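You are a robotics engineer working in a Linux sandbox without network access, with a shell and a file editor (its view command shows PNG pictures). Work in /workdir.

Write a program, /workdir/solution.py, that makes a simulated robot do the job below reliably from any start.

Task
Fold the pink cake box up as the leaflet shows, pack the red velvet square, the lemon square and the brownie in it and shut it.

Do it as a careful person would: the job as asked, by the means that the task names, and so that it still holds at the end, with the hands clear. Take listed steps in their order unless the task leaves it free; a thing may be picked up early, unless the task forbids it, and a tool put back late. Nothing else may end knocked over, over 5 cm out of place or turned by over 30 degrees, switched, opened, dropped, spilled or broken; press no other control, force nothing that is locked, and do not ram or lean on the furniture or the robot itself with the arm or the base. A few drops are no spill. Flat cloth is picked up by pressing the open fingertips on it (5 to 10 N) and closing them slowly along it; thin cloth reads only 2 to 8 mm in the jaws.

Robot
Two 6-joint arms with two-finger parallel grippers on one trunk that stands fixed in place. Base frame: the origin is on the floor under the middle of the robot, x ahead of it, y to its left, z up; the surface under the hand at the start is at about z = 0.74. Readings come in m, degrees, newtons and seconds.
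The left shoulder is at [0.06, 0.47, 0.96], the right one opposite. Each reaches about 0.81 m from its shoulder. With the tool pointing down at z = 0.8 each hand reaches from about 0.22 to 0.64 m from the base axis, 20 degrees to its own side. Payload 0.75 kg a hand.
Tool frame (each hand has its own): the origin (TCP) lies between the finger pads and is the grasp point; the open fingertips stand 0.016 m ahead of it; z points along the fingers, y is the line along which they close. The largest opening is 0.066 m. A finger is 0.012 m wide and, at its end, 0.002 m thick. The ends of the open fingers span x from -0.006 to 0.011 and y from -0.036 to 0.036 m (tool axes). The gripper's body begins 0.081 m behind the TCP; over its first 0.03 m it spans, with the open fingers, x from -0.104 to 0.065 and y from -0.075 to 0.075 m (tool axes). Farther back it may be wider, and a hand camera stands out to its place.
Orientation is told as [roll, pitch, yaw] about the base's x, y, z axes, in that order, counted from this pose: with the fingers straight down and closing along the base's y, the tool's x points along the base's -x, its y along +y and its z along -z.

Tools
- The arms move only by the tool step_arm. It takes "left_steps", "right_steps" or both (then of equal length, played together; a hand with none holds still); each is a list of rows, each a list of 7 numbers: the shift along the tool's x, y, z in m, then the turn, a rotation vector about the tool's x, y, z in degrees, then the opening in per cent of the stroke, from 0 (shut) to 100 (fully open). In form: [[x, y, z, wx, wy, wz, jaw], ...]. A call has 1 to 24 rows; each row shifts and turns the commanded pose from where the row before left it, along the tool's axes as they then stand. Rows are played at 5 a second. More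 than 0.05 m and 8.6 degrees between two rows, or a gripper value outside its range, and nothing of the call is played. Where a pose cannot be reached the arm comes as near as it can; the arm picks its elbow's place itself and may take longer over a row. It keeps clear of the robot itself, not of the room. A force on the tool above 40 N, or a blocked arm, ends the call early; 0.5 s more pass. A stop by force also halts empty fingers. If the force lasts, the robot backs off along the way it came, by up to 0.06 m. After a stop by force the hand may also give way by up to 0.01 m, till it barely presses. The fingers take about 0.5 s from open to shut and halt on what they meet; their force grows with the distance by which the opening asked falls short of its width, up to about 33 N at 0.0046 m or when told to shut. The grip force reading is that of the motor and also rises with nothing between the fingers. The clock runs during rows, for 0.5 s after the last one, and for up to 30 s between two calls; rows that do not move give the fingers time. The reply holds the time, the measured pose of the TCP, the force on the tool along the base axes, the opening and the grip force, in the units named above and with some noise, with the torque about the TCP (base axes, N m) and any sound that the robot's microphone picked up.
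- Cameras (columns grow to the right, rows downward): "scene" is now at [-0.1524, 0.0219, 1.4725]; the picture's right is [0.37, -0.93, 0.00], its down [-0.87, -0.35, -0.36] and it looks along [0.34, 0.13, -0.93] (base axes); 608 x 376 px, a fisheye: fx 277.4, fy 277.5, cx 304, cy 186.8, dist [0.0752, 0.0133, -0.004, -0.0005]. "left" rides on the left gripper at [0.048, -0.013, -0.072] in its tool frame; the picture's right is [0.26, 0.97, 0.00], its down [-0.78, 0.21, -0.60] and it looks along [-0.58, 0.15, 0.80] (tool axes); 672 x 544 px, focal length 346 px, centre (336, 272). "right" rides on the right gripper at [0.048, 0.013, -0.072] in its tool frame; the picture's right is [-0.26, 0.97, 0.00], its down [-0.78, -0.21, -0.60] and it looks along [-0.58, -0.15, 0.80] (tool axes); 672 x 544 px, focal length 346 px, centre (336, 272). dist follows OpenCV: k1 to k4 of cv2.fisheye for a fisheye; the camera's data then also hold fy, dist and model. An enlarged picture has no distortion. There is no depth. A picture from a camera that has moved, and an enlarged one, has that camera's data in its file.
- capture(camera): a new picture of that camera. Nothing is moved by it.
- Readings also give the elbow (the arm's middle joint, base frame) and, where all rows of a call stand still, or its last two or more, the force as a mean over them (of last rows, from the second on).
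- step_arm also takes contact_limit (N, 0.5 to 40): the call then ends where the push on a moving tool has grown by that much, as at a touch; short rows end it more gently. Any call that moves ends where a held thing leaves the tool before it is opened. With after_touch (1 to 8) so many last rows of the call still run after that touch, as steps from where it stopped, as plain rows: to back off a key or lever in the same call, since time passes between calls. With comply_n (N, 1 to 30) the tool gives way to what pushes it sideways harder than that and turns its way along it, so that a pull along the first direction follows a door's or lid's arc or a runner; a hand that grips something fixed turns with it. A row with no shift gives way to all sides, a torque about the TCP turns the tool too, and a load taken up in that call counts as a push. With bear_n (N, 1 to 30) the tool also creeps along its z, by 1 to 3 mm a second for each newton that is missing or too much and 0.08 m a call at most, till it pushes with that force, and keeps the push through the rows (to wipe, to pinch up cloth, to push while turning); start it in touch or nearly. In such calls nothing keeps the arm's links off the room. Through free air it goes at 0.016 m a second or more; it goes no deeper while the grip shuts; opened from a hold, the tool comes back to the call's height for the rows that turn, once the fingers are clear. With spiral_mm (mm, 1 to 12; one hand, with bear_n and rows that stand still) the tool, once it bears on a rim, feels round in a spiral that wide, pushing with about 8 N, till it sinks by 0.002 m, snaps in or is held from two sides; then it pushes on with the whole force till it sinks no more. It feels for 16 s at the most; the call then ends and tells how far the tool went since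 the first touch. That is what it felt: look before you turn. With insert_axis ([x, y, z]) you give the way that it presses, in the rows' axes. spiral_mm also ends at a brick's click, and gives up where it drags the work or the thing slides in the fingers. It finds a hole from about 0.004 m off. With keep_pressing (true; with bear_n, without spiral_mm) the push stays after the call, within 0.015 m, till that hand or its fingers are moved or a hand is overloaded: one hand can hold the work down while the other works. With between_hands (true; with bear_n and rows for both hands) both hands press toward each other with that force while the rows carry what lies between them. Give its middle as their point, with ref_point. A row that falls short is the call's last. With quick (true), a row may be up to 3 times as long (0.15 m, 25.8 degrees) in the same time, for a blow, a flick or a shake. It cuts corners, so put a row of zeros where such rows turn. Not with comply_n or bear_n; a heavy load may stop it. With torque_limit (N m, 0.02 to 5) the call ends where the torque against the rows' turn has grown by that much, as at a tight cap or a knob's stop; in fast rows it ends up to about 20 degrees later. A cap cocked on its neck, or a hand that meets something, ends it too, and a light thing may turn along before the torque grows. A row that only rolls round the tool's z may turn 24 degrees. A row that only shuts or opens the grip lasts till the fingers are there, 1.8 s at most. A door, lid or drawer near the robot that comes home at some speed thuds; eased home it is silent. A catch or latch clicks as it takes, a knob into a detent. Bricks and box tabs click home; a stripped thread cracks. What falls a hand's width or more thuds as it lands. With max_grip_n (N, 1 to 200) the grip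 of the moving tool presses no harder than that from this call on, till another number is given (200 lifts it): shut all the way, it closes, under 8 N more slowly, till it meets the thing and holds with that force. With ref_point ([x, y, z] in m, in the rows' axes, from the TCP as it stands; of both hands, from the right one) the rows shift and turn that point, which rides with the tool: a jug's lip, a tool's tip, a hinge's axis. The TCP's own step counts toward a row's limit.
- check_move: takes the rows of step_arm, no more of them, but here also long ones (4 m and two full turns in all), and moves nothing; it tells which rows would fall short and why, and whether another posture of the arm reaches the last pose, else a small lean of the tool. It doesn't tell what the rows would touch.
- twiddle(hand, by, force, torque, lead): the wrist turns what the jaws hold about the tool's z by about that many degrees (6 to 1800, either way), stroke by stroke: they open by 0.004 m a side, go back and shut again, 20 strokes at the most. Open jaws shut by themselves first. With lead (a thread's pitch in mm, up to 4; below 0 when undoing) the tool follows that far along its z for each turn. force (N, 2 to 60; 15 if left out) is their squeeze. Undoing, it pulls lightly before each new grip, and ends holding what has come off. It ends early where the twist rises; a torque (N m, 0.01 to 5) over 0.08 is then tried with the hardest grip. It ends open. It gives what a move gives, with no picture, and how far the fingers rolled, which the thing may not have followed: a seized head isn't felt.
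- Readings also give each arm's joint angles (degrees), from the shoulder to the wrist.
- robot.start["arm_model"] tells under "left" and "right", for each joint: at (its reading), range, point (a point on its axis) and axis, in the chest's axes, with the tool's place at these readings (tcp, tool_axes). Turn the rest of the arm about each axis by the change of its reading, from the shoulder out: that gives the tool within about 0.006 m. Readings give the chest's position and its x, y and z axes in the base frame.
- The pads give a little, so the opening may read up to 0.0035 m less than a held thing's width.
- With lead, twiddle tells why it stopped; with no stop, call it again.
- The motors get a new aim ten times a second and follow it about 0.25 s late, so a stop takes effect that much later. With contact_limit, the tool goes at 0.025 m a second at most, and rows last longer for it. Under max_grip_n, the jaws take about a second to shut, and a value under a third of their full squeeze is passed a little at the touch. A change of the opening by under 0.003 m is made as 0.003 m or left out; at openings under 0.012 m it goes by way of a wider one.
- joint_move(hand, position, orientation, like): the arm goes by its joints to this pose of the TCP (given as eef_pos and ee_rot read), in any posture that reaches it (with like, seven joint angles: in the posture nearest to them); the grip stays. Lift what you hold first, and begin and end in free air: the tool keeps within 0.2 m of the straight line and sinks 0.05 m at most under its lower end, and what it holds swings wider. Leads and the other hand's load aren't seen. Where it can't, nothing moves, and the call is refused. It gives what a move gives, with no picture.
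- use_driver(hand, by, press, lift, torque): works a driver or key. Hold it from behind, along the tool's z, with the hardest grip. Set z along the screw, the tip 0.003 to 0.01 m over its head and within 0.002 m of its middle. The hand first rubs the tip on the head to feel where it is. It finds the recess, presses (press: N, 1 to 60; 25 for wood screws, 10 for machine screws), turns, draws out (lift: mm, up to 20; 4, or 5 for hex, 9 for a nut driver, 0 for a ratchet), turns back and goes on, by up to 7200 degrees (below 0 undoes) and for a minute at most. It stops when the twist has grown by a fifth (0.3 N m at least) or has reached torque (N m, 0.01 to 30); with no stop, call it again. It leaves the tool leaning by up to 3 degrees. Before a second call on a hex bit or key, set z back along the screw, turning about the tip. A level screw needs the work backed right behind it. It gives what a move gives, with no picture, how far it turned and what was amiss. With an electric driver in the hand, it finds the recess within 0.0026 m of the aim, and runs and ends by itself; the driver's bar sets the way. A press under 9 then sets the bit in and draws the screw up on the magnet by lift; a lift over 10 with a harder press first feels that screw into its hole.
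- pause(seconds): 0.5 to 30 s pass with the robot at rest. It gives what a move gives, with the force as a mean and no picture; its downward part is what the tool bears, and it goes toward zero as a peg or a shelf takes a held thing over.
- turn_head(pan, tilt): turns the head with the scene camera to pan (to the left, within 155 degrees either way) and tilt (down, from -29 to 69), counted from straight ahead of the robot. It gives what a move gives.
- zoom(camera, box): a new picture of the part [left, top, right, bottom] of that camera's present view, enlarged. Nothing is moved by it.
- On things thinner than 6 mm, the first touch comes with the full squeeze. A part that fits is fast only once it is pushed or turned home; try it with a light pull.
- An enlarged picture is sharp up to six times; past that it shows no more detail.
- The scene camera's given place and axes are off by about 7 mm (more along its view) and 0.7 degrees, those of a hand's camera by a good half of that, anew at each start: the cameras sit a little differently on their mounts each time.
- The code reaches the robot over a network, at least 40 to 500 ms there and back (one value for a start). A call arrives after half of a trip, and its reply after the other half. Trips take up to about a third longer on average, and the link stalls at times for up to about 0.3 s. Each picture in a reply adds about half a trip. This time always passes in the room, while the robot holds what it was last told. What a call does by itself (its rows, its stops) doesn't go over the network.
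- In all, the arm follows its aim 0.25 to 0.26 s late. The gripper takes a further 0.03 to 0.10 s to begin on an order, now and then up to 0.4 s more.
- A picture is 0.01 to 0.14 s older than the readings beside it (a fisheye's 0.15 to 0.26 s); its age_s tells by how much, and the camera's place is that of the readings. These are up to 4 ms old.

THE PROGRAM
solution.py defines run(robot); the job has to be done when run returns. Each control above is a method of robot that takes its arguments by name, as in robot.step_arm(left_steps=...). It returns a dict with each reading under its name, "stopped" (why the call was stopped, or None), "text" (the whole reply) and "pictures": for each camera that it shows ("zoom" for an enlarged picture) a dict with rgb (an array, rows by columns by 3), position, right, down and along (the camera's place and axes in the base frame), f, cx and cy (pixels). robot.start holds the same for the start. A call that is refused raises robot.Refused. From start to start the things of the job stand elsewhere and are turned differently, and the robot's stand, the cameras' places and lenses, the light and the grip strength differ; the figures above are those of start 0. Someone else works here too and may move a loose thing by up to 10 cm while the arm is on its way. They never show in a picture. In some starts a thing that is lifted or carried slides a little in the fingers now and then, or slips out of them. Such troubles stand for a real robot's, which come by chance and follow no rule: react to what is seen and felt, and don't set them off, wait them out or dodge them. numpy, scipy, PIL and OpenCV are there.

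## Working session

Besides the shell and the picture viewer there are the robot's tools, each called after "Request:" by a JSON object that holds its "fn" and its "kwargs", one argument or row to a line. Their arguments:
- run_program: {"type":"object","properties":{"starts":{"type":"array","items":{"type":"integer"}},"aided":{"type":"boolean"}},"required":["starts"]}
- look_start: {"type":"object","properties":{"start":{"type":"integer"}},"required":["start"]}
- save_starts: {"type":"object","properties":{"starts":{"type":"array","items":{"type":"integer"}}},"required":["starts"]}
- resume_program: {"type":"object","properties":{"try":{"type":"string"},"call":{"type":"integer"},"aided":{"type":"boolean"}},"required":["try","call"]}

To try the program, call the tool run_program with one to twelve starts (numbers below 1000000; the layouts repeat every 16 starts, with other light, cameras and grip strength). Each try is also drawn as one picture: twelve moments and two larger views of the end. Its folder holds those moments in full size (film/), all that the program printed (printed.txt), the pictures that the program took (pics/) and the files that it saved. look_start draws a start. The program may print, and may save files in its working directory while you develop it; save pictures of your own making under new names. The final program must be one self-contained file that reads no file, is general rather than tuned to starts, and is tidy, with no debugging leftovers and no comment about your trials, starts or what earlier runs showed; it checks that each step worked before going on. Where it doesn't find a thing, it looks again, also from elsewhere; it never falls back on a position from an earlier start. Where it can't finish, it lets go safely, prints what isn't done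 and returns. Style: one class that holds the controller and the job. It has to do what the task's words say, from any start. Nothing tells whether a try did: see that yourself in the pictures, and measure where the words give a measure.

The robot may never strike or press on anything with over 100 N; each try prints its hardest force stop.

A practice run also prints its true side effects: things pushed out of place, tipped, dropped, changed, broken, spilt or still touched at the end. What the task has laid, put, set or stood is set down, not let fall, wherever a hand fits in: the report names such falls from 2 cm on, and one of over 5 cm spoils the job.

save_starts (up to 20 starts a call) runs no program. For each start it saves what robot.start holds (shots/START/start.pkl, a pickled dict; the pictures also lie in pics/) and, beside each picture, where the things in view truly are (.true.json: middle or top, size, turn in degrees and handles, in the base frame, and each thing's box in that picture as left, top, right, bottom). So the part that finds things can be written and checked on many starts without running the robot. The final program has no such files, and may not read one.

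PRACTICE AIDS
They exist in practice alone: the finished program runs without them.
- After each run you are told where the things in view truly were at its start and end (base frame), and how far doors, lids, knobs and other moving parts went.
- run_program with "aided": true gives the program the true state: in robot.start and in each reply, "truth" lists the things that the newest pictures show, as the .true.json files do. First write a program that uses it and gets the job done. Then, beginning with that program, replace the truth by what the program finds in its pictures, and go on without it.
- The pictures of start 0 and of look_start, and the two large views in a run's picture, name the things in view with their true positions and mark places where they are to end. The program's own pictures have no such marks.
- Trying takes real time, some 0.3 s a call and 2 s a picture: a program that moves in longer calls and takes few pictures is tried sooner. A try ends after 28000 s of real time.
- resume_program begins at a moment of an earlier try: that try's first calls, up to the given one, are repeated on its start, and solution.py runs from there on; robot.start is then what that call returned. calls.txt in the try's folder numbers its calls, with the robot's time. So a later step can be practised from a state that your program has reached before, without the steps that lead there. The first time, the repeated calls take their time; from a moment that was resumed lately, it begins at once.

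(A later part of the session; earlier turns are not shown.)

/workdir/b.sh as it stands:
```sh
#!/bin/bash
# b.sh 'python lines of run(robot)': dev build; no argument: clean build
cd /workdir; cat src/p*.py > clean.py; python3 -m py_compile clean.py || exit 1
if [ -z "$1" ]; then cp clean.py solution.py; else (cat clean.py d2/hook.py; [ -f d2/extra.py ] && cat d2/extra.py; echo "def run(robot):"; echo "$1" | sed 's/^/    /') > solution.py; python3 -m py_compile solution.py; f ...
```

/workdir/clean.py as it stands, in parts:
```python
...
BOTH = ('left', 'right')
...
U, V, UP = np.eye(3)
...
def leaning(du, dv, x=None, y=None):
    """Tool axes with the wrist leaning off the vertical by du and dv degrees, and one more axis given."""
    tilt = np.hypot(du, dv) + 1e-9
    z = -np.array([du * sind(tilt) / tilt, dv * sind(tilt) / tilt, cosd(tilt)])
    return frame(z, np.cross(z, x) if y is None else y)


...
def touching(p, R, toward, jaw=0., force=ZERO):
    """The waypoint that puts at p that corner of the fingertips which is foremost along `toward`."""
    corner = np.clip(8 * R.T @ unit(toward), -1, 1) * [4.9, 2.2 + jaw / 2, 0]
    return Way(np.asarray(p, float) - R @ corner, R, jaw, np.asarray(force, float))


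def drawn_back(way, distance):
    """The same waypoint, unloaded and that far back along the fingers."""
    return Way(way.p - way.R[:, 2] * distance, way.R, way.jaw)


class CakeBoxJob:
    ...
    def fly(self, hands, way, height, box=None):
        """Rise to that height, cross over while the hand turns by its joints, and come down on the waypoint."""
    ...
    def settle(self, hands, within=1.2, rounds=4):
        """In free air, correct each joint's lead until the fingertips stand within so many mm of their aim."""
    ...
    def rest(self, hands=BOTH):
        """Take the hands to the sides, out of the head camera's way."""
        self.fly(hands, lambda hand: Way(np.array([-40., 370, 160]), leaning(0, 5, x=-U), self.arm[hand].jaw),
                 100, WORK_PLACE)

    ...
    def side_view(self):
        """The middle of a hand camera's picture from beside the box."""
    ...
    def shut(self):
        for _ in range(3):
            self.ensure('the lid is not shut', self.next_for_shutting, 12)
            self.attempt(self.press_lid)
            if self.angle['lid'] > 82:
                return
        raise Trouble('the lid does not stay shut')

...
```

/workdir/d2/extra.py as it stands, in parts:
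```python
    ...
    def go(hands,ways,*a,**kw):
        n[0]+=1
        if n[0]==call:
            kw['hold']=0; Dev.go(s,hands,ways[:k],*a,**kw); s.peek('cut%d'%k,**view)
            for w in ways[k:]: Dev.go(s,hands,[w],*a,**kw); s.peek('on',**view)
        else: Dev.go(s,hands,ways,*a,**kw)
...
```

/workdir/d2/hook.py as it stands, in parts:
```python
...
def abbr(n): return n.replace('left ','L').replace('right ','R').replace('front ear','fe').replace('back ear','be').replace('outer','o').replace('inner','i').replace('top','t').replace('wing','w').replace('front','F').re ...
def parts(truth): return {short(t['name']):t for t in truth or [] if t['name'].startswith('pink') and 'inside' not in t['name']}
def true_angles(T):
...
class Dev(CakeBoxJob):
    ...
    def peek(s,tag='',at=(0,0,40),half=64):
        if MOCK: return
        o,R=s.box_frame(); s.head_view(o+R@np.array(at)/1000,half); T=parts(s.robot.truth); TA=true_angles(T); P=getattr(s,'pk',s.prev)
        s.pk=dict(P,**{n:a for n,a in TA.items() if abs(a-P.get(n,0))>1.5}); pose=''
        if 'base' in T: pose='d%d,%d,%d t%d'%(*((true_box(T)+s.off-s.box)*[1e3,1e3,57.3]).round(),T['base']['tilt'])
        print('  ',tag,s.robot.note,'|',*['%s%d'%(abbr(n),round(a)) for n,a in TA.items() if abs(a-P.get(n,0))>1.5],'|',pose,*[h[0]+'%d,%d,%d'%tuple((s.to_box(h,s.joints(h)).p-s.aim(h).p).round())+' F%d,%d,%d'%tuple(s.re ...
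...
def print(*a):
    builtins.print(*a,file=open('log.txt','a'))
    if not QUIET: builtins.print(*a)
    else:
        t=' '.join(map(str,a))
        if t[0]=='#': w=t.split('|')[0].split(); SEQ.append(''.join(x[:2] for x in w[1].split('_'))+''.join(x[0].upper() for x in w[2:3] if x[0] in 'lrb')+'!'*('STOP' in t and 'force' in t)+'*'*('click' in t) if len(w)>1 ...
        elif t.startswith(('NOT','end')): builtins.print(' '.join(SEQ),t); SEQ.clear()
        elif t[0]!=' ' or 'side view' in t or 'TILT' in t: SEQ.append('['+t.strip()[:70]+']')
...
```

Request:
{"fn": "run_program", "kwargs": {
  "starts": [44,45,46,47,48,49,50,51],
  "aided": true
}}

```text
start 44: the program ran to its end; ended at 1500 s after 659 calls; force stops 0; side effects: none; picture: runs/142_start44/film.png
truly, at the start (base frame, m): pink cake box middle [0.322, -0.063, 0.741], turned -51.0 degrees; red velvet square middle [0.284, 0.225, 0.755], turned 105.0 degrees; pink cake box inside top [0.326, -0.061, 0.743], turned -51.0 degrees; lemon square middle [0.474, 0.258, 0.754], turned -20.0 degrees; brownie middle [0.246, -0.279, 0.752], turned -2.0 degrees; pink cake box right outer wall middle [0.409, -0.17, 0.741], turned to -0.0 degrees (shut 90.0, open 0.0); pink cake box right wall top middle [0.43, -0.195, 0.741], turned to -0.0 degrees (shut 90.0, open 0.0); pink cake box right front ear middle [0.345, -0.204, 0.741], turned to -0.0 degrees (shut 90.0, open 0.0); pink cake box right back ear middle [0.456, -0.114, 0.741], turned to 0.0 degrees (shut 90.0, open 0.0); pink cake box right inner wall middle [0.45, -0.219, 0.741], turned to 0.0 degrees (shut 90.0, open 0.0); pink cake box front wall middle [0.266, -0.109, 0.741], turned to -0.0 degrees (shut 90.0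, open 0.0); pink cake box back wall middle [0.379, -0.017, 0.741], turned to -0.0 degrees (shut 90.0, open 0.0); pink cake box right lid wing middle [0.508, -0.064, 0.741], turned to 0.0 degrees (shut 90.0, open 0.0); pink cake box lid middle [0.434, 0.028, 0.741], turned to -0.0 degrees (shut 90.0, open 0.0); pink cake box left lid wing middle [0.359, 0.119, 0.741], turned to 0.0 degrees (shut 90.0, open 0.0); pink cake box left back ear middle [0.299, 0.078, 0.741], turned to 0.0 degrees (shut 90.0, open 0.0)
truly, at the end (base frame, m): pink cake box middle [0.361, -0.009, 0.741], turned -87.0 degrees; push pop lid middle [0.38, 0.423, 0.754], turned -90.0 degrees; butter cube middle [0.265, -0.483, 0.757], turned -85.0 degrees; creaming paddle middle [0.395, -0.51, 0.786], turned 0.0 degrees; push pop lid middle [0.47, 0.423, 0.754], turned -90.0 degrees; swirl-topped sponge middle [0.387, 0.522, 0.766], turned -90.0 degrees; butter plate middle [0.265, -0.51, 0.744], turned -90.0 degrees; butter cube middle [0.265, -0.537, 0.757], turned -94.0 degrees; flat-topped sponge middle [0.463, 0.522, 0.761], turned -90.0 degrees; sponge board middle [0.425, 0.56, 0.744], turned -90.0 degrees; flat-topped sponge middle [0.387, 0.598, 0.761], turned -90.0 degrees; pink cake box right wall top middle [0.367, -0.114, 0.8], turned to 83.7 degrees (shut 90.0, open 0.0); pink cake box right outer wall middle [0.367, -0.118, 0.771], turned to 89.5 degrees (shut 90.0, open 0.0); pink cake box right front ear middle [0.342, -0.116, 0.769], turned to 89.3 degrees (shut 90.0, open 0.0); pink cake box left wall top middle [0.355, 0.096, 0.8], turned to 86.2 degrees (shut 90.0, open 0.0); creaming tub lid middle [0.545, -0.515, 0.757], turned -90.0 degrees
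truly, parts that move: pink cake box right outer wall turns from 90 (shut) to 0 (open) degrees: -0 at the start, -0.1 to 90.6 on the way, 89.5 at the end; pink cake box right wall top turns from 90 (shut) to 0 (open) degrees: -0 at the start, -1.4 to 106.3 on the way, 83.7 at the end; pink cake box right front ear turns from 90 (shut) to 0 (open) degrees: -0 at the start, -0 to 130.7 on the way, 89.3 at the end; pink cake box right back ear turns from 90 (shut) to 0 (open) degrees: 0 at the start, -19.1 to 133.6 on the way, 89.3 at the end; pink cake box right inner wall turns from 90 (shut) to 0 (open) degrees: 0 at the start, 0 to 113.9 on the way, 95.5 at the end; pink cake box front wall turns from 90 (shut) to 0 (open) degrees: -0 at the start, -0 to 122.3 on the way, 90.5 at the end; pink cake box back wall turns from 90 (shut) to 0 (open) degrees: -0 at the start, -0 to 92.8 on the way, 66.7 at the end; pink cake box right lid wing turns from 90 (shut) to 0 (open) degrees: 0 at the start, -16.3 to 172 on the way, 94.4 at the end
b pacaL pacaB [park_cake: the red velvet square was not between the fingers] pacaR pacaR slbl slbl prfr sqfr slbl prwi slbl prwi prwi slbl roba slbl foeaL foeaR prsiR lisiR rosiR* prsiL lisiL rosiL* stfr fofl shbo fowi shbo pacaL pacaB spca pacaR gacaL gacaB sqwiL sqwiR stba shli [side view: lid 89 flap 90 (91.5)] prli [side view: lid 90 flap 90 (91.5)] end #659 sim 1500s real 2072s cpu 50s

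start 45: the program ran to its end; ended at 1494 s after 596 calls; force stops 0; side effects: none; picture: runs/142_start45/film.png
truly, at the start (base frame, m): pink cake box middle [0.347, 0.011, 0.741], turned -114.0 degrees; red velvet square middle [0.294, 0.311, 0.755], turned -76.0 degrees; pink cake box inside top [0.35, 0.009, 0.743], turned -114.0 degrees; lemon square middle [0.469, 0.316, 0.754], turned 116.0 degrees; brownie middle [0.552, -0.286, 0.752], turned 126.0 degrees; pink cake box right front ear middle [0.231, -0.073, 0.741], turned to -0.0 degrees (shut 90.0, open 0.0); pink cake box right outer wall middle [0.291, -0.115, 0.741], turned to -0.0 degrees (shut 90.0, open 0.0); pink cake box right wall top middle [0.278, -0.144, 0.741], turned to -0.0 degrees (shut 90.0, open 0.0); pink cake box front wall middle [0.28, 0.041, 0.741], turned to -0.0 degrees (shut 90.0, open 0.0); pink cake box right back ear middle [0.361, -0.131, 0.741], turned to 0.0 degrees (shut 90.0, open 0.0); pink cake box right inner wall middle [0.265, -0.173, 0.741], turned to 0.0 degrees (shut 90.0, open 0.0); pink cake box left front ear middle [0.332, 0.153, 0.741], turned to -0.0 degrees (shut 90.0, open 0.0); pink cake box back wall middle [0.413, -0.019, 0.741], turned to -0.0 degrees (shut 90.0, open 0.0); pink cake box left inner wall middle [0.429, 0.195, 0.741], turned to -0.0 degrees (shut 90.0, open 0.0); pink cake box left wall top middle [0.416, 0.166, 0.741], turned to -0.0 degrees (shut 90.0, open 0.0); pink cake box left outer wall middle [0.403, 0.137, 0.741], turned to -0.0 degrees (shut 90.0, open 0.0)
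truly, at the end (base frame, m): pink cake box middle [0.371, 0.0, 0.741], turned -90.0 degrees; butter cube middle [0.315, -0.433, 0.757], turned -85.0 degrees; butter plate middle [0.315, -0.46, 0.744], turned -90.0 degrees; butter cube middle [0.315, -0.487, 0.757], turned -94.0 degrees; creaming paddle middle [0.445, -0.46, 0.786], turned 0.0 degrees; push pop lid middle [0.43, 0.473, 0.754], turned -90.0 degrees; swirl-topped sponge middle [0.437, 0.572, 0.766], turned -90.0 degrees; pink cake box right wall top middle [0.371, -0.105, 0.8], turned to 82.8 degrees (shut 90.0, open 0.0); pink cake box left wall top middle [0.371, 0.105, 0.8], turned to 84.5 degrees (shut 90.0, open 0.0); pink cake box right outer wall middle [0.371, -0.108, 0.771], turned to 89.6 degrees (shut 90.0, open 0.0); pink cake box right front ear middle [0.346, -0.105, 0.769], turned to 89.3 degrees (shut 90.0, open 0.0); pink cake box left outer wall middle [0.371, 0.109, 0.771], turned to 89.5 degrees (shut 90.0, open 0.0); pink cake box left front ear middle [0.346, 0.105, 0.769], turned to 89.3 degrees (shut 90.0, open 0.0); pink cake box right inner wall middle [0.371, -0.101, 0.772], turned to 96.5 degrees (shut 90.0, open 0.0); pink cake box left inner wall middle [0.371, 0.101, 0.772], turned to 94.8 degrees (shut 90.0, open 0.0); pink cake box right lid wing middle [0.373, -0.095, 0.777], turned to 94.7 degrees (shut 90.0, open 0.0)
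truly, parts that move: pink cake box right front ear turns from 90 (shut) to 0 (open) degrees: -0 at the start, -2.2 to 131.9 on the way, 89.3 at the end; pink cake box right outer wall turns from 90 (shut) to 0 (open) degrees: -0 at the start, -0.1 to 90.6 on the way, 89.6 at the end; pink cake box right wall top turns from 90 (shut) to 0 (open) degrees: -0 at the start, -0.9 to 104.5 on the way, 82.8 at the end; pink cake box front wall turns from 90 (shut) to 0 (open) degrees: -0 at the start, -0 to 122.2 on the way, 90.6 at the end; pink cake box right back ear turns from 90 (shut) to 0 (open) degrees: 0 at the start, -26.1 to 137 on the way, 89.4 at the end; pink cake box right inner wall turns from 90 (shut) to 0 (open) degrees: 0 at the start, 0 to 116.3 on the way, 96.5 at the end; pink cake box left front ear turns from 90 (shut) to 0 (open) degrees: -0 at the start, -0.5 to 144.5 on the way, 89.3 at the end; pink cake box back wall turns from 90 (shut) to 0 (open) degrees: -0 at the start, -0 to 94.3 on the way, 69.3 at the end
b pacaL [park_cake: the brownie was not between the fingers] pacaB pacaR slbl prfr sqfr slbl prwi slbl prwi slbl prwi slbl roba slbl foeaL foeaR prsiR lisiR rosiR* prsiL lisiL rosiL* stfr shbo fofl shbo fowi pacaL pacaB spca pacaR gacaL gacaB sqwiL sqwiR stba shli [side view: lid 89 flap 87 (91.4)] prli [side view: lid 90 flap 87 (91.5)] end #596 sim 1493s real 1991s cpu 47s

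start 46: the program ran to its end; ended at 1405 s after 623 calls; force stops 0; side effects: none; picture: runs/142_start46/film.png
truly, at the start (base frame, m): pink cake box middle [0.402, 0.035, 0.741], turned -88.0 degrees; red velvet square middle [0.496, 0.223, 0.755], turned -120.0 degrees; pink cake box inside top [0.406, 0.035, 0.743], turned -88.0 degrees; lemon square middle [0.522, 0.317, 0.754], turned -155.0 degrees; brownie middle [0.422, -0.312, 0.752], turned 91.0 degrees; pink cake box left front ear middle [0.326, 0.156, 0.741], turned to -0.0 degrees (shut 90.0, open 0.0); pink cake box right front ear middle [0.335, -0.091, 0.741], turned to -0.0 degrees (shut 90.0, open 0.0); pink cake box right outer wall middle [0.407, -0.102, 0.741], turned to -0.0 degrees (shut 90.0, open 0.0); pink cake box right wall top middle [0.408, -0.134, 0.741], turned to -0.0 degrees (shut 90.0, open 0.0); pink cake box left outer wall middle [0.397, 0.173, 0.741], turned to -0.0 degrees (shut 90.0, open 0.0); pink cake box right inner wall middle [0.409, -0.166, 0.741], turned to 0.0 degrees (shut 90.0, open 0.0); pink cake box left wall top middle [0.395, 0.205, 0.741], turned to -0.0 degrees (shut 90.0, open 0.0); pink cake box front wall middle [0.329, 0.033, 0.741], turned to -0.0 degrees (shut 90.0, open 0.0); pink cake box left inner wall middle [0.394, 0.236, 0.741], turned to -0.0 degrees (shut 90.0, open 0.0); pink cake box right back ear middle [0.478, -0.086, 0.741], turned to 0.0 degrees (shut 90.0, open 0.0); pink cake box left back ear middle [0.468, 0.162, 0.741], turned to 0.0 degrees (shut 90.0, open 0.0)
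truly, at the end (base frame, m): pink cake box middle [0.357, 0.012, 0.741], turned -89.0 degrees; butter cube middle [0.315, -0.433, 0.757], turned -85.0 degrees; butter plate middle [0.315, -0.46, 0.744], turned -90.0 degrees; butter cube middle [0.315, -0.487, 0.757], turned -94.0 degrees; creaming paddle middle [0.445, -0.46, 0.786], turned 0.0 degrees; push pop lid middle [0.43, 0.473, 0.754], turned -90.0 degrees; swirl-topped sponge middle [0.437, 0.572, 0.766], turned -90.0 degrees; pink cake box left wall top middle [0.356, 0.117, 0.8], turned to 81.5 degrees (shut 90.0, open 0.0); pink cake box left outer wall middle [0.356, 0.12, 0.771], turned to 89.6 degrees (shut 90.0, open 0.0); pink cake box left front ear middle [0.33, 0.116, 0.769], turned to 89.3 degrees (shut 90.0, open 0.0); pink cake box left inner wall middle [0.356, 0.113, 0.772], turned to 97.7 degrees (shut 90.0, open 0.0); pink cake box left lid wing middle [0.358, 0.107, 0.777], turned to 94.3 degrees (shut 90.0, open 0.0); pink cake box right wall top middle [0.358, -0.094, 0.8], turned to 80.5 degrees (shut 90.0, open 0.0); pink cake box right outer wall middle [0.358, -0.097, 0.771], turned to 89.6 degrees (shut 90.0, open 0.0); pink cake box right front ear middle [0.333, -0.094, 0.769], turned to 89.3 degrees (shut 90.0, open 0.0); pink cake box right inner wall middle [0.358, -0.09, 0.772], turned to 98.7 degrees (shut 90.0, open 0.0)
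truly, parts that move: pink cake box left front ear turns from 90 (shut) to 0 (open) degrees: -0 at the start, -0.1 to 138.2 on the way, 89.3 at the end; pink cake box right front ear turns from 90 (shut) to 0 (open) degrees: -0 at the start, -0 to 140 on the way, 89.3 at the end; pink cake box right outer wall turns from 90 (shut) to 0 (open) degrees: -0 at the start, -0.1 to 90.6 on the way, 89.6 at the end; pink cake box right wall top turns from 90 (shut) to 0 (open) degrees: -0 at the start, -1.5 to 101.4 on the way, 80.5 at the end; pink cake box left outer wall turns from 90 (shut) to 0 (open) degrees: -0 at the start, -0.1 to 90.6 on the way, 89.6 at the end; pink cake box right inner wall turns from 90 (shut) to 0 (open) degrees: 0 at the start, 0 to 117.7 on the way, 98.7 at the end; pink cake box left wall top turns from 90 (shut) to 0 (open) degrees: -0 at the start, -1.6 to 101.7 on the way, 81.5 at the end; pink cake box front wall turns from 90 (shut) to 0 (open) degrees: -0 at the start, -0 to 122.4 on the way, 90.5 at the end
b pacaL pacaB pacaR slbl prfr slbl sqfr prwi slbl prwi roba slbl foeaL foeaR prsiR prsiR slbl lisiR rosiR* prsiL lisiL rosiL* stfr fofl shbo fowi shbo pacaL pacaB spca pacaR gacaL sqwiL sqwiR stba shli [side view: lid 90 flap 86 (91.5)] prli [side view: lid 88 flap 90 (91.5)] end #623 sim 1404s real 1889s cpu 47s

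start 47: the program ran to its end; ended at 1446 s after 595 calls; force stops 0; side effects: none; picture: runs/142_start47/film.png
truly, at the start (base frame, m): pink cake box middle [0.35, 0.075, 0.741], turned -103.0 degrees; red velvet square middle [0.542, 0.236, 0.755], turned -141.0 degrees; pink cake box inside top [0.354, 0.075, 0.743], turned -103.0 degrees; lemon square middle [0.487, 0.317, 0.754], turned -159.0 degrees; brownie middle [0.299, -0.285, 0.752], turned 21.0 degrees; pink cake box right front ear middle [0.253, -0.03, 0.741], turned to -0.0 degrees (shut 90.0, open 0.0); pink cake box right outer wall middle [0.319, -0.059, 0.741], turned to -0.0 degrees (shut 90.0, open 0.0); pink cake box right wall top middle [0.312, -0.09, 0.741], turned to -0.0 degrees (shut 90.0, open 0.0); pink cake box right inner wall middle [0.305, -0.121, 0.741], turned to 0.0 degrees (shut 90.0, open 0.0); pink cake box right back ear middle [0.392, -0.061, 0.741], turned to 0.0 degrees (shut 90.0, open 0.0); pink cake box front wall middle [0.279, 0.091, 0.741], turned to -0.0 degrees (shut 90.0, open 0.0); pink cake box back wall middle [0.421, 0.059, 0.741], turned to -0.0 degrees (shut 90.0, open 0.0); pink cake box right lid wing middle [0.464, -0.071, 0.741], turned to 0.0 degrees (shut 90.0, open 0.0); pink cake box left inner wall middle [0.394, 0.272, 0.741], turned to -0.0 degrees (shut 90.0, open 0.0); pink cake box lid middle [0.491, 0.044, 0.741], turned to -0.0 degrees (shut 90.0, open 0.0); pink cake box left wall top middle [0.387, 0.241, 0.741], turned to -0.0 degrees (shut 90.0, open 0.0)
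truly, at the end (base frame, m): pink cake box middle [0.368, -0.005, 0.741], turned -90.0 degrees; butter cube middle [0.315, -0.433, 0.757], turned -85.0 degrees; butter plate middle [0.315, -0.46, 0.744], turned -90.0 degrees; butter cube middle [0.315, -0.487, 0.757], turned -94.0 degrees; creaming paddle middle [0.445, -0.46, 0.786], turned 0.0 degrees; push pop lid middle [0.43, 0.473, 0.754], turned -90.0 degrees; swirl-topped sponge middle [0.437, 0.572, 0.766], turned -90.0 degrees; pink cake box left wall top middle [0.367, 0.1, 0.8], turned to 84.2 degrees (shut 90.0, open 0.0); pink cake box right wall top middle [0.369, -0.11, 0.8], turned to 83.2 degrees (shut 90.0, open 0.0); pink cake box left outer wall middle [0.367, 0.104, 0.771], turned to 89.5 degrees (shut 90.0, open 0.0); pink cake box left front ear middle [0.342, 0.1, 0.769], turned to 89.3 degrees (shut 90.0, open 0.0); pink cake box right outer wall middle [0.369, -0.113, 0.771], turned to 89.6 degrees (shut 90.0, open 0.0); pink cake box right front ear middle [0.343, -0.11, 0.769], turned to 89.3 degrees (shut 90.0, open 0.0); pink cake box left inner wall middle [0.367, 0.097, 0.772], turned to 95.1 degrees (shut 90.0, open 0.0); pink cake box right inner wall middle [0.369, -0.106, 0.772], turned to 96.0 degrees (shut 90.0, open 0.0); pink cake box left lid wing middle [0.369, 0.091, 0.777], turned to 93.1 degrees (shut 90.0, open 0.0)
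truly, parts that move: pink cake box right front ear turns from 90 (shut) to 0 (open) degrees: -0 at the start, -1.7 to 131.2 on the way, 89.3 at the end; pink cake box right outer wall turns from 90 (shut) to 0 (open) degrees: -0 at the start, -0.1 to 90.6 on the way, 89.6 at the end; pink cake box right wall top turns from 90 (shut) to 0 (open) degrees: -0 at the start, -1.5 to 103.6 on the way, 83.2 at the end; pink cake box right inner wall turns from 90 (shut) to 0 (open) degrees: 0 at the start, 0 to 112.2 on the way, 96 at the end; pink cake box right back ear turns from 90 (shut) to 0 (open) degrees: 0 at the start, -22.4 to 135.4 on the way, 89.3 at the end; pink cake box front wall turns from 90 (shut) to 0 (open) degrees: -0 at the start, -0 to 122 on the way, 90.5 at the end; pink cake box back wall turns from 90 (shut) to 0 (open) degrees: -0 at the start, -0 to 96.6 on the way, 65.4 at the end; pink cake box right lid wing turns from 90 (shut) to 0 (open) degrees: 0 at the start, -16.2 to 172 on the way, 94.2 at the end
b pacaL pacaB slbl prfr sqfr slbl prwi prwi slbl roba slbl foeaL foeaR prsiR lisiR rosiR* prsiL prsiL lisiL rosiL* stfr fofl shbo fowi pacaL pacaB spca pacaR gacaL gacaL gacaL gacaL sqwiL sqwiR stba shli [side view: lid 90 flap 87 (91.5)] prli [side view: lid 90 flap 87 (91.5)] end #595 sim 1445s real 1995s cpu 46s

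start 48: the program ran to its end; ended at 1365 s after 593 calls; force stops 0; side effects: none; picture: runs/142_start48/film.png
truly, at the start (base frame, m): pink cake box middle [0.397, -0.014, 0.741], turned -79.0 degrees; red velvet square middle [0.295, 0.29, 0.755], turned 57.0 degrees; pink cake box inside top [0.401, -0.013, 0.743], turned -79.0 degrees; lemon square middle [0.461, 0.26, 0.754], turned -25.0 degrees; brownie middle [0.338, -0.296, 0.752], turned -91.0 degrees; pink cake box right front ear middle [0.351, -0.149, 0.741], turned to -0.0 degrees (shut 90.0, open 0.0); push pop lid middle [0.43, 0.423, 0.754], turned -90.0 degrees; pink cake box left inner wall middle [0.358, 0.184, 0.741], turned to 0.0 degrees (shut 90.0, open 0.0); pink cake box front wall middle [0.325, -0.028, 0.741], turned to -0.0 degrees (shut 90.0, open 0.0); pink cake box right outer wall middle [0.423, -0.149, 0.741], turned to -0.0 degrees (shut 90.0, open 0.0); pink cake box left wall top middle [0.364, 0.153, 0.741], turned to -0.0 degrees (shut 90.0, open 0.0); push pop lid middle [0.52, 0.423, 0.754], turned -90.0 degrees; pink cake box right wall top middle [0.429, -0.18, 0.741], turned to -0.0 degrees (shut 90.0, open 0.0); pink cake box left back ear middle [0.443, 0.121, 0.741], turned to 0.0 degrees (shut 90.0, open 0.0); pink cake box right inner wall middle [0.435, -0.211, 0.741], turned to 0.0 degrees (shut 90.0, open 0.0); pink cake box left outer wall middle [0.371, 0.121, 0.741], turned to -0.0 degrees (shut 90.0, open 0.0)
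truly, at the end (base frame, m): pink cake box middle [0.35, -0.002, 0.741], turned -87.0 degrees; butter cube middle [0.315, -0.483, 0.757], turned -85.0 degrees; push pop lid middle [0.43, 0.423, 0.754], turned -90.0 degrees; butter plate middle [0.315, -0.51, 0.744], turned -90.0 degrees; butter cube middle [0.315, -0.537, 0.757], turned -94.0 degrees; creaming paddle middle [0.445, -0.51, 0.786], turned 0.0 degrees; swirl-topped sponge middle [0.437, 0.522, 0.766], turned -90.0 degrees; push pop lid middle [0.52, 0.423, 0.754], turned -90.0 degrees; flat-topped sponge middle [0.513, 0.522, 0.761], turned -90.0 degrees; pink cake box right wall top middle [0.355, -0.107, 0.8], turned to 83.7 degrees (shut 90.0, open 0.0); pink cake box left wall top middle [0.345, 0.103, 0.8], turned to 83.2 degrees (shut 90.0, open 0.0); sponge board middle [0.475, 0.56, 0.744], turned -90.0 degrees; flat-topped sponge middle [0.437, 0.598, 0.761], turned -90.0 degrees; pink cake box right outer wall middle [0.355, -0.111, 0.771], turned to 89.5 degrees (shut 90.0, open 0.0); pink cake box right front ear middle [0.329, -0.109, 0.769], turned to 89.3 degrees (shut 90.0, open 0.0); pink cake box left outer wall middle [0.344, 0.106, 0.771], turned to 89.6 degrees (shut 90.0, open 0.0)
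truly, parts that move: pink cake box right front ear turns from 90 (shut) to 0 (open) degrees: -0 at the start, -1.9 to 142.9 on the way, 89.3 at the end; pink cake box left inner wall turns from 90 (shut) to 0 (open) degrees: 0 at the start, 0 to 114 on the way, 96 at the end; pink cake box front wall turns from 90 (shut) to 0 (open) degrees: -0 at the start, -0 to 122.4 on the way, 90.6 at the end; pink cake box right outer wall turns from 90 (shut) to 0 (open) degrees: -0 at the start, -0.1 to 90.6 on the way, 89.5 at the end; pink cake box left wall top turns from 90 (shut) to 0 (open) degrees: -0 at the start, -1.4 to 103 on the way, 83.2 at the end; pink cake box right wall top turns from 90 (shut) to 0 (open) degrees: -0 at the start, -1.4 to 102.8 on the way, 83.7 at the end; pink cake box left back ear turns from 90 (shut) to 0 (open) degrees: 0 at the start, -25.6 to 127.1 on the way, 89.3 at the end; pink cake box right inner wall turns from 90 (shut) to 0 (open) degrees: 0 at the start, 0 to 113.8 on the way, 95.6 at the end
b pacaL pacaB pacaR slbl prfr slbl sqfr slbl prwi slbl prwi roba slbl foeaL foeaR prsiR lisiR rosiR* prsiL lisiL rosiL* stfr fofl shbo fowi pacaL pacaB spca pacaR gacaL gacaB sqwiL sqwiR stba shli [side view: lid 88 flap 90 (91.4)] prli [side view: lid 90 flap 87 (91.5)] end #593 sim 1365s real 1868s cpu 45s

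start 49: the program ran to its end; ended at 1385 s after 665 calls; force stops 0; side effects: none; picture: runs/142_start49/film.png
truly, at the start (base frame, m): pink cake box middle [0.399, 0.019, 0.741], turned -85.0 degrees; red velvet square middle [0.498, 0.305, 0.755], turned 150.0 degrees; pink cake box inside top [0.403, 0.02, 0.743], turned -85.0 degrees; lemon square middle [0.528, 0.227, 0.754], turned -46.0 degrees; brownie middle [0.497, -0.285, 0.752], turned 37.0 degrees; pink cake box right front ear middle [0.338, -0.11, 0.741], turned to -0.0 degrees (shut 90.0, open 0.0); pink cake box right outer wall middle [0.411, -0.118, 0.741], turned to -0.0 degrees (shut 90.0, open 0.0); pink cake box right wall top middle [0.413, -0.15, 0.741], turned to -0.0 degrees (shut 90.0, open 0.0); pink cake box right inner wall middle [0.416, -0.181, 0.741], turned to 0.0 degrees (shut 90.0, open 0.0); pink cake box front wall middle [0.327, 0.013, 0.741], turned to -0.0 degrees (shut 90.0, open 0.0); pink cake box right back ear middle [0.48, -0.098, 0.741], turned to 0.0 degrees (shut 90.0, open 0.0); pink cake box back wall middle [0.472, 0.026, 0.741], turned to -0.0 degrees (shut 90.0, open 0.0); pink cake box left front ear middle [0.318, 0.137, 0.741], turned to -0.0 degrees (shut 90.0, open 0.0); pink cake box left outer wall middle [0.388, 0.156, 0.741], turned to -0.0 degrees (shut 90.0, open 0.0); pink cake box right lid wing middle [0.552, -0.086, 0.741], turned to 0.0 degrees (shut 90.0, open 0.0); pink cake box left wall top middle [0.385, 0.189, 0.741], turned to -0.0 degrees (shut 90.0, open 0.0)
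truly, at the end (base frame, m): pink cake box middle [0.366, 0.001, 0.741], turned -90.0 degrees; butter cube middle [0.315, -0.433, 0.757], turned -85.0 degrees; butter plate middle [0.315, -0.46, 0.744], turned -90.0 degrees; butter cube middle [0.315, -0.487, 0.757], turned -94.0 degrees; creaming paddle middle [0.445, -0.46, 0.786], turned 0.0 degrees; push pop lid middle [0.43, 0.473, 0.754], turned -90.0 degrees; swirl-topped sponge middle [0.437, 0.572, 0.766], turned -90.0 degrees; pink cake box left wall top middle [0.366, 0.106, 0.8], turned to 84.0 degrees (shut 90.0, open 0.0); pink cake box right wall top middle [0.366, -0.104, 0.8], turned to 83.3 degrees (shut 90.0, open 0.0); pink cake box left outer wall middle [0.366, 0.109, 0.771], turned to 89.5 degrees (shut 90.0, open 0.0); pink cake box left front ear middle [0.34, 0.106, 0.769], turned to 89.3 degrees (shut 90.0, open 0.0); pink cake box right outer wall middle [0.366, -0.108, 0.771], turned to 89.6 degrees (shut 90.0, open 0.0); pink cake box right front ear middle [0.341, -0.104, 0.769], turned to 89.3 degrees (shut 90.0, open 0.0); pink cake box left inner wall middle [0.366, 0.102, 0.772], turned to 95.3 degrees (shut 90.0, open 0.0); pink cake box right inner wall middle [0.366, -0.101, 0.772], turned to 95.9 degrees (shut 90.0, open 0.0); pink cake box left lid wing middle [0.368, 0.097, 0.777], turned to 93.7 degrees (shut 90.0, open 0.0)
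truly, parts that move: pink cake box right front ear turns from 90 (shut) to 0 (open) degrees: -0 at the start, -0 to 130.5 on the way, 89.3 at the end; pink cake box right outer wall turns from 90 (shut) to 0 (open) degrees: -0 at the start, -0.1 to 90.6 on the way, 89.6 at the end; pink cake box right wall top turns from 90 (shut) to 0 (open) degrees: -0 at the start, -1.4 to 104.3 on the way, 83.3 at the end; pink cake box right inner wall turns from 90 (shut) to 0 (open) degrees: 0 at the start, 0 to 114.8 on the way, 95.9 at the end; pink cake box front wall turns from 90 (shut) to 0 (open) degrees: -0 at the start, -0 to 122.3 on the way, 90.6 at the end; pink cake box right back ear turns from 90 (shut) to 0 (open) degrees: 0 at the start, -24.6 to 133.6 on the way, 89.3 at the end; pink cake box back wall turns from 90 (shut) to 0 (open) degrees: -0 at the start, -0.1 to 94.6 on the way, 68.6 at the end; pink cake box left front ear turns from 90 (shut) to 0 (open) degrees: -0 at the start, -0 to 141.3 on the way, 89.3 at the end
b pacaL pacaB pacaR slbl prfr slbl sqfr prwi slbl prwi slbl prwi slbl roba slbl foeaL foeaR prsiR prsiR slbl lisiR rosiR* prsiL prsiL lisiL rosiL* shbo stfr fofl shbo fowi pacaL pacaB spca pacaR gacaL gacaB sqwiL sqwiR stba shli [side view: lid 90 flap 86 (91.5)] prli [side view: lid 89 flap 90 (91.5)] end #665 sim 1385s real 1888s cpu 52s

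start 50: the program ran to its end; ended at 1386 s after 650 calls; force stops 1, the hardest at 40 N; side effects: none; picture: runs/142_start50/film.png
truly, at the start (base frame, m): pink cake box middle [0.331, 0.067, 0.741], turned -70.0 degrees; red velvet square middle [0.415, 0.312, 0.755], turned -31.0 degrees; pink cake box inside top [0.335, 0.068, 0.743], turned -70.0 degrees; lemon square middle [0.556, 0.323, 0.754], turned -55.0 degrees; brownie middle [0.433, -0.281, 0.752], turned 74.0 degrees; pink cake box left lid wing middle [0.427, 0.226, 0.741], turned to 0.0 degrees (shut 90.0, open 0.0); pink cake box right front ear middle [0.306, -0.074, 0.741], turned to -0.0 degrees (shut 90.0, open 0.0); pink cake box right outer wall middle [0.377, -0.063, 0.741], turned to -0.0 degrees (shut 90.0, open 0.0); pink cake box right wall top middle [0.388, -0.093, 0.741], turned to -0.0 degrees (shut 90.0, open 0.0); pink cake box right inner wall middle [0.399, -0.123, 0.741], turned to -0.0 degrees (shut 90.0, open 0.0); pink cake box left back ear middle [0.356, 0.207, 0.741], turned to 0.0 degrees (shut 90.0, open 0.0); pink cake box right back ear middle [0.44, -0.026, 0.741], turned to 0.0 degrees (shut 90.0, open 0.0); pink cake box front wall middle [0.263, 0.042, 0.741], turned to -0.0 degrees (shut 90.0, open 0.0); pink cake box tuck flap middle [0.531, 0.138, 0.741], turned to -0.0 degrees (shut 90.0, open 0.0); pink cake box lid middle [0.467, 0.116, 0.741], turned to -0.0 degrees (shut 90.0, open 0.0); pink cake box back wall middle [0.4, 0.091, 0.741], turned to -0.0 degrees (shut 90.0, open 0.0)
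truly, at the end (base frame, m): pink cake box middle [0.36, -0.003, 0.741], turned -90.0 degrees; butter cube middle [0.315, -0.433, 0.757], turned -85.0 degrees; butter plate middle [0.315, -0.46, 0.744], turned -90.0 degrees; butter cube middle [0.315, -0.487, 0.757], turned -94.0 degrees; creaming paddle middle [0.445, -0.46, 0.786], turned 0.0 degrees; push pop lid middle [0.43, 0.473, 0.754], turned -90.0 degrees; swirl-topped sponge middle [0.437, 0.572, 0.766], turned -90.0 degrees; pink cake box left wall top middle [0.36, 0.102, 0.8], turned to 85.4 degrees (shut 90.0, open 0.0); pink cake box right wall top middle [0.36, -0.108, 0.8], turned to 84.7 degrees (shut 90.0, open 0.0); pink cake box left outer wall middle [0.36, 0.105, 0.771], turned to 89.5 degrees (shut 90.0, open 0.0); pink cake box right outer wall middle [0.36, -0.112, 0.771], turned to 89.5 degrees (shut 90.0, open 0.0); pink cake box left front ear middle [0.334, 0.102, 0.769], turned to 89.3 degrees (shut 90.0, open 0.0); pink cake box right front ear middle [0.334, -0.108, 0.769], turned to 89.3 degrees (shut 90.0, open 0.0); pink cake box left inner wall middle [0.36, 0.098, 0.772], turned to 93.9 degrees (shut 90.0, open 0.0); pink cake box right inner wall middle [0.36, -0.105, 0.772], turned to 94.5 degrees (shut 90.0, open 0.0); pink cake box left lid wing middle [0.361, 0.093, 0.777], turned to 93.6 degrees (shut 90.0, open 0.0)
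truly, parts that move: pink cake box left lid wing turns from 90 (shut) to 0 (open) degrees: 0 at the start, 0 to 172 on the way, 93.6 at the end; pink cake box right front ear turns from 90 (shut) to 0 (open) degrees: -0 at the start, -1.5 to 131.6 on the way, 89.3 at the end; pink cake box right outer wall turns from 90 (shut) to 0 (open) degrees: -0 at the start, -0.1 to 90.6 on the way, 89.5 at the end; pink cake box right wall top turns from 90 (shut) to 0 (open) degrees: -0 at the start, -1.4 to 105.5 on the way, 84.7 at the end; pink cake box right inner wall turns from 90 (shut) to 0 (open) degrees: -0 at the start, -0 to 114.7 on the way, 94.5 at the end; pink cake box left back ear turns from 90 (shut) to 0 (open) degrees: 0 at the start, -25.9 to 132.7 on the way, 89.3 at the end; pink cake box right back ear turns from 90 (shut) to 0 (open) degrees: 0 at the start, -25.9 to 137.2 on the way, 89.3 at the end; pink cake box front wall turns from 90 (shut) to 0 (open) degrees: -0 at the start, -0 to 122.6 on the way, 90.6 at the end
b pacaB pacaR slbl [prise_front: the arm was stopped: stopped in row 2 (right hand): the f] prfr! prfr slbl sqfr prwi slbl prwi slbl prwi slbl roba slbl foeaL foeaR prsiR prsiR slbl lisiR rosiR* prsiL lisiL rosiL* stfr fofl shbo fowi pacaL pacaB spca pacaR gacaL gacaB sqwiL sqwiR stba shli [side view: lid 90 flap 88 (91.0)] prli [side view: lid 88 flap 90 (91.4)] end #650 sim 1386s real 1881s cpu 48s

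start 51: the program ran to its end; ended at 1282 s after 594 calls; force stops 0; side effects: none; picture: runs/142_start51/film.png
truly, at the start (base frame, m): pink cake box middle [0.35, -0.027, 0.741], turned -76.0 degrees; red velvet square middle [0.345, 0.232, 0.755], turned 17.0 degrees; pink cake box inside top [0.354, -0.026, 0.743], turned -76.0 degrees; lemon square middle [0.465, 0.226, 0.754], turned -23.0 degrees; brownie middle [0.602, -0.301, 0.752], turned 108.0 degrees; pink cake box left back ear middle [0.39, 0.11, 0.741], turned to 0.0 degrees (shut 90.0, open 0.0); pink cake box left lid wing middle [0.462, 0.121, 0.741], turned to 0.0 degrees (shut 90.0, open 0.0); pink cake box left wall top middle [0.31, 0.138, 0.741], turned to -0.0 degrees (shut 90.0, open 0.0); pink cake box left inner wall middle [0.302, 0.168, 0.741], turned to -0.0 degrees (shut 90.0, open 0.0); pink cake box left outer wall middle [0.317, 0.106, 0.741], turned to -0.0 degrees (shut 90.0, open 0.0); pink cake box right front ear middle [0.31, -0.165, 0.741], turned to -0.0 degrees (shut 90.0, open 0.0); pink cake box right outer wall middle [0.383, -0.161, 0.741], turned to 0.0 degrees (shut 90.0, open 0.0); pink cake box front wall middle [0.279, -0.045, 0.741], turned to 0.0 degrees (shut 90.0, open 0.0); pink cake box right wall top middle [0.391, -0.192, 0.741], turned to -0.0 degrees (shut 90.0, open 0.0); pink cake box right back ear middle [0.449, -0.131, 0.741], turned to 0.0 degrees (shut 90.0, open 0.0); pink cake box back wall middle [0.421, -0.01, 0.741], turned to -0.0 degrees (shut 90.0, open 0.0)
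truly, at the end (base frame, m): pink cake box middle [0.355, -0.005, 0.741], turned -90.0 degrees; push pop lid middle [0.43, 0.373, 0.754], turned -90.0 degrees; swirl-topped sponge middle [0.437, 0.472, 0.766], turned -90.0 degrees; butter cube middle [0.315, -0.533, 0.757], turned -85.0 degrees; push pop lid middle [0.52, 0.373, 0.754], turned -90.0 degrees; butter plate middle [0.315, -0.56, 0.744], turned -90.0 degrees; flat-topped sponge middle [0.437, 0.548, 0.761], turned -90.0 degrees; butter cube middle [0.315, -0.587, 0.757], turned -94.0 degrees; sponge board middle [0.475, 0.51, 0.744], turned -90.0 degrees; creaming paddle middle [0.445, -0.56, 0.786], turned 0.0 degrees; pink cake box right wall top middle [0.354, -0.11, 0.8], turned to 81.6 degrees (shut 90.0, open 0.0); pink cake box left wall top middle [0.356, 0.1, 0.8], turned to 81.4 degrees (shut 90.0, open 0.0); pink cake box right outer wall middle [0.354, -0.113, 0.771], turned to 89.6 degrees (shut 90.0, open 0.0); pink cake box right front ear middle [0.329, -0.11, 0.769], turned to 89.3 degrees (shut 90.0, open 0.0); pink cake box left outer wall middle [0.356, 0.104, 0.771], turned to 89.6 degrees (shut 90.0, open 0.0); pink cake box right inner wall middle [0.354, -0.106, 0.772], turned to 97.6 degrees (shut 90.0, open 0.0)
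truly, parts that move: pink cake box left back ear turns from 90 (shut) to 0 (open) degrees: 0 at the start, -17.1 to 133.3 on the way, 89.4 at the end; pink cake box left lid wing turns from 90 (shut) to 0 (open) degrees: 0 at the start, 0 to 172 on the way, 93.5 at the end; pink cake box left wall top turns from 90 (shut) to 0 (open) degrees: -0 at the start, -1.6 to 106.4 on the way, 81.4 at the end; pink cake box left inner wall turns from 90 (shut) to 0 (open) degrees: -0 at the start, -0 to 112.2 on the way, 97.8 at the end; pink cake box left outer wall turns from 90 (shut) to 0 (open) degrees: -0 at the start, -0.1 to 90.6 on the way, 89.6 at the end; pink cake box right front ear turns from 90 (shut) to 0 (open) degrees: -0 at the start, -0.2 to 127.3 on the way, 89.3 at the end; pink cake box right outer wall turns from 90 (shut) to 0 (open) degrees: 0 at the start, -0.1 to 90.6 on the way, 89.6 at the end; pink cake box front wall turns from 90 (shut) to 0 (open) degrees: 0 at the start, 0 to 123.5 on the way, 89.1 at the end
b pacaL pacaR slbl prfr sqfr slbl prwi prwi slbl roba slbl foeaL foeaR prsiR lisiR rosiR* prsiL lisiL rosiL* stfr shbo fofl shbo fowi pacaL pacaB spca pacaR gacaL gacaB sqwiL sqwiR stba shli [side view: lid 90 flap 88 (91.3)] prli [side view: lid 90 flap 89 (91.4)] end #594 sim 1281s real 1765s cpu 45s
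```

```bash
cd /workdir
grep -A1 "spread\|gather\|pack_cake r" runs/142_start47/log.txt | cut -c1-140; grep -B1 -A1 "not between" runs/142_start4[45]/log.txt | cut -c1-150;  cat >> d2/extra.py <<'E'
def tops(s,force,hold=3,v=104):
    def w(z,f=0): return touching((-4,v,z),leaning(0,25,y=U),-UP,40,-f*UP)
    s.fly(BOTH,drawn_back(w(62),15),100); s.settle(BOTH); s.go(BOTH,[w(62),w(61,force)],step=4,hold=hold); s.peek('pressed %d'%force); s.go(BOTH,[w(62),w(90)],step=6); s.rest(); s.peek('after')
E
./b.sh "s=begin(robot,'133_start39/579'); play(s,'shut'); s.pk={}; s.peek('before'); tops(s,12); tops(s,22); tops(s,22,40); robot.pause(seconds=30); s.peek('later')"
```

```text
#461 spread_cakes |  | -11,0,-0 ERR[ 3.1  1.5 -0.1] 
     red 183,245,40 (181,243,42) | lem 11,64,-7 (8,64,-6) | bro 2,-53,1 (1,-52,2)
#488 pack_cake r |  | -11,1,-0 ERR[ 2.6  1.2 -0. ] 
     red 5,10,0 (2,9,0)
#498 gather_cake l |  | -11,3,-0 ERR[ 2.2  1.1 -0.1] 
     red 5,9,0 (5,11,0) | lem 10,63,-7 (8,64,-8) | bro 1,-55,1 (0,-54,-1)
#509 gather_cake l |  | -9,-3,-1 ERR[2.7 1.2 0. ] 
     red 5,9,0 (3,11,0) | lem 11,61,-7 (8,62,-7) | bro 1,-55,1 (1,-54,4)
#518 gather_cake l |  | -8,-6,-2 ERR[2.1 1.4 0.6] 
     red 4,9,0 (3,10,-0) | lem 11,56,-4 (10,56,-5) | bro 2,-54,2 (1,-54,4)
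#529 gather_cake l |  | -8,-4,-2 ERR[2.2 1.3 0.5] 
     red 4,4,-2 (3,5,-2) | lem 11,50,-2 (10,50,-3) | bro 2,-55,2 (1,-54,2)
runs/142_start44/log.txt-     bro -166,-220,-44 (-168,-218,-45)
runs/142_start44/log.txt:park_cake: the red velvet square was not between the fingers
runs/142_start44/log.txt-#120 park_cake r |  | -44,-61,39 
--
runs/142_start45/log.txt-     lem -23,347,30 (-23,345,30)
runs/142_start45/log.txt:park_cake: the brownie was not between the fingers
runs/142_start45/log.txt-#85 park_cake b |  | -26,12,-24 
```

Request:
{"fn": "resume_program", "kwargs": {
  "try": "133_start39",
  "call": 579,
  "aided": true
}}

```text
start 39: the program ran to its end; ended at 1446 s after 56 calls; force stops 0; side effects: none; picture: runs/143_start39/film.png
truly, at the start (base frame, m): pink cake box middle [0.347, -0.011, 0.741], turned -82.0 degrees; red velvet square middle [0.338, 0.334, 0.755], turned 145.0 degrees; pink cake box inside top [0.351, -0.011, 0.743], turned -82.0 degrees; lemon square middle [0.418, 0.264, 0.754], turned 124.0 degrees; brownie middle [0.433, -0.307, 0.752], turned -84.0 degrees; pink cake box right outer wall middle [0.367, -0.147, 0.741], turned to -0.0 degrees (shut 90.0, open 0.0); pink cake box right front ear middle [0.294, -0.144, 0.741], turned to -0.0 degrees (shut 90.0, open 0.0); pink cake box right wall top middle [0.371, -0.179, 0.741], turned to -0.0 degrees (shut 90.0, open 0.0); pink cake box right back ear middle [0.436, -0.124, 0.741], turned to 0.0 degrees (shut 90.0, open 0.0); pink cake box front wall middle [0.275, -0.021, 0.741], turned to -0.0 degrees (shut 90.0, open 0.0); pink cake box right inner wall middle [0.376, -0.211, 0.741], turned to 0.0 degrees (shut 90.0, open 0.0); pink cake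 box back wall middle [0.42, -0.001, 0.741], turned to -0.0 degrees (shut 90.0, open 0.0); pink cake box left wall top middle [0.324, 0.157, 0.741], turned to -0.0 degrees (shut 90.0, open 0.0); pink cake box left outer wall middle [0.328, 0.125, 0.741], turned to -0.0 degrees (shut 90.0, open 0.0); pink cake box left inner wall middle [0.319, 0.188, 0.741], turned to -0.0 degrees (shut 90.0, open 0.0); pink cake box right lid wing middle [0.506, -0.108, 0.741], turned to 0.0 degrees (shut 90.0, open 0.0)
truly, at the end (base frame, m): pink cake box middle [0.359, 0.009, 0.742], turned -88.0 degrees; butter cube middle [0.315, -0.433, 0.757], turned -85.0 degrees; butter plate middle [0.315, -0.46, 0.744], turned -90.0 degrees; butter cube middle [0.315, -0.487, 0.757], turned -94.0 degrees; creaming paddle middle [0.445, -0.46, 0.786], turned 0.0 degrees; push pop lid middle [0.43, 0.473, 0.754], turned -90.0 degrees; swirl-topped sponge middle [0.437, 0.572, 0.766], turned -90.0 degrees; pink cake box left wall top middle [0.355, 0.114, 0.799], turned to 95.0 degrees (shut 90.0, open 0.0); pink cake box left outer wall middle [0.355, 0.117, 0.771], turned to 89.5 degrees (shut 90.0, open 0.0); pink cake box right wall top middle [0.364, -0.096, 0.8], turned to 82.5 degrees (shut 90.0, open 0.0); pink cake box left front ear middle [0.33, 0.113, 0.769], turned to 89.3 degrees (shut 90.0, open 0.0); pink cake box left inner wall middle [0.355, 0.11, 0.771], turned to 84.3 degrees (shut 90.0, open 0.0); pink cake box left lid wing middle [0.356, 0.105, 0.78], turned to 93.8 degrees (shut 90.0, open 0.0); pink cake box right outer wall middle [0.364, -0.099, 0.771], turned to 89.6 degrees (shut 90.0, open 0.0); pink cake box right front ear middle [0.338, -0.097, 0.769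], turned to 89.3 degrees (shut 90.0, open 0.0); pink cake box right inner wall middle [0.364, -0.092, 0.772], turned to 96.7 degrees (shut 90.0, open 0.0)
truly, parts that move: pink cake box right outer wall turns from 90 (shut) to 0 (open) degrees: -0 at the start, -0.1 to 90.6 on the way, 89.6 at the end; pink cake box right front ear turns from 90 (shut) to 0 (open) degrees: -0 at the start, -0.5 to 128.5 on the way, 89.3 at the end; pink cake box right wall top turns from 90 (shut) to 0 (open) degrees: -0 at the start, -1.1 to 105.5 on the way, 82.5 at the end; pink cake box right back ear turns from 90 (shut) to 0 (open) degrees: 0 at the start, -25.4 to 134.6 on the way, 89.3 at the end; pink cake box front wall turns from 90 (shut) to 0 (open) degrees: -0 at the start, -0 to 122.1 on the way, 90.5 at the end; pink cake box right inner wall turns from 90 (shut) to 0 (open) degrees: 0 at the start, -0.2 to 112.6 on the way, 96.7 at the end; pink cake box back wall turns from 90 (shut) to 0 (open) degrees: -0 at the start, -0 to 97.9 on the way, 67.8 at the end; pink cake box left wall top turns from 90 (shut) to 0 (open) degrees: -0 at the start, -1.6 to 105.6 on the way, 95 at the end
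#588 shut_lid | lid85? fl95? | -11,4,2 
     side view: lid 90 flap 86 (91.3)
#598 press_lid | fl86? | -11,4,2 
     side view: lid 89 flap 85 (91.3)
end #601 sim 1347s real 63s cpu 4s
   before  | Lt84 Rt82 Lo90 Lfe89 F89 | d-1,0,0 t0
   pressed 12  | Rw93 Lw94 Ri97 Li95 Ro90 Rfe89 Rbe89 B91 lid85 | d-1,0,0 t0 l-2,0,-1 F-9,6,16 o40 r1,0,0 F0,2,17 o40
   after  | | d-1,0,0 t0
   pressed 22  | | d-1,0,0 t0 l0,1,-1 F-2,-6,24 o40 r0,1,-1 F-2,2,26 o40
   after  | Lt86 | d-1,1,0 t0
   pressed 22  | Lt95 Li84 | d-1,1,0 t0 l-1,-2,-1 F-5,-4,27 o40 r0,-1,0 F1,6,26 o40
   after  | | d-1,2,0 t0
   later  | | d-1,2,0 t0
```

```bash
cd /workdir && cat >> d2/extra.py <<'E'
def sv(s,tag):
    s.side_view(); print(tag,{abbr(k):round(v,1) for k,v in true_angles(parts(s.robot.truth)).items()},[t['centre'][2] for n,t in parts(s.robot.truth).items() if 'wing' in n])
E
./b.sh "s=begin(robot,'133_start39/579'); play(s,'shut'); sv(s,'0')
for k in range(3): robot.pause(seconds=30); sv(s,'later')
s.pk={}; s.peek('before'); tops(s,16,3,101.5); sv(s,'tops'); tops(s,24,3,101.5); s.attempt(s.press_lid); sv(s,'end'); s.peek()"
```

```text
(no output)
```

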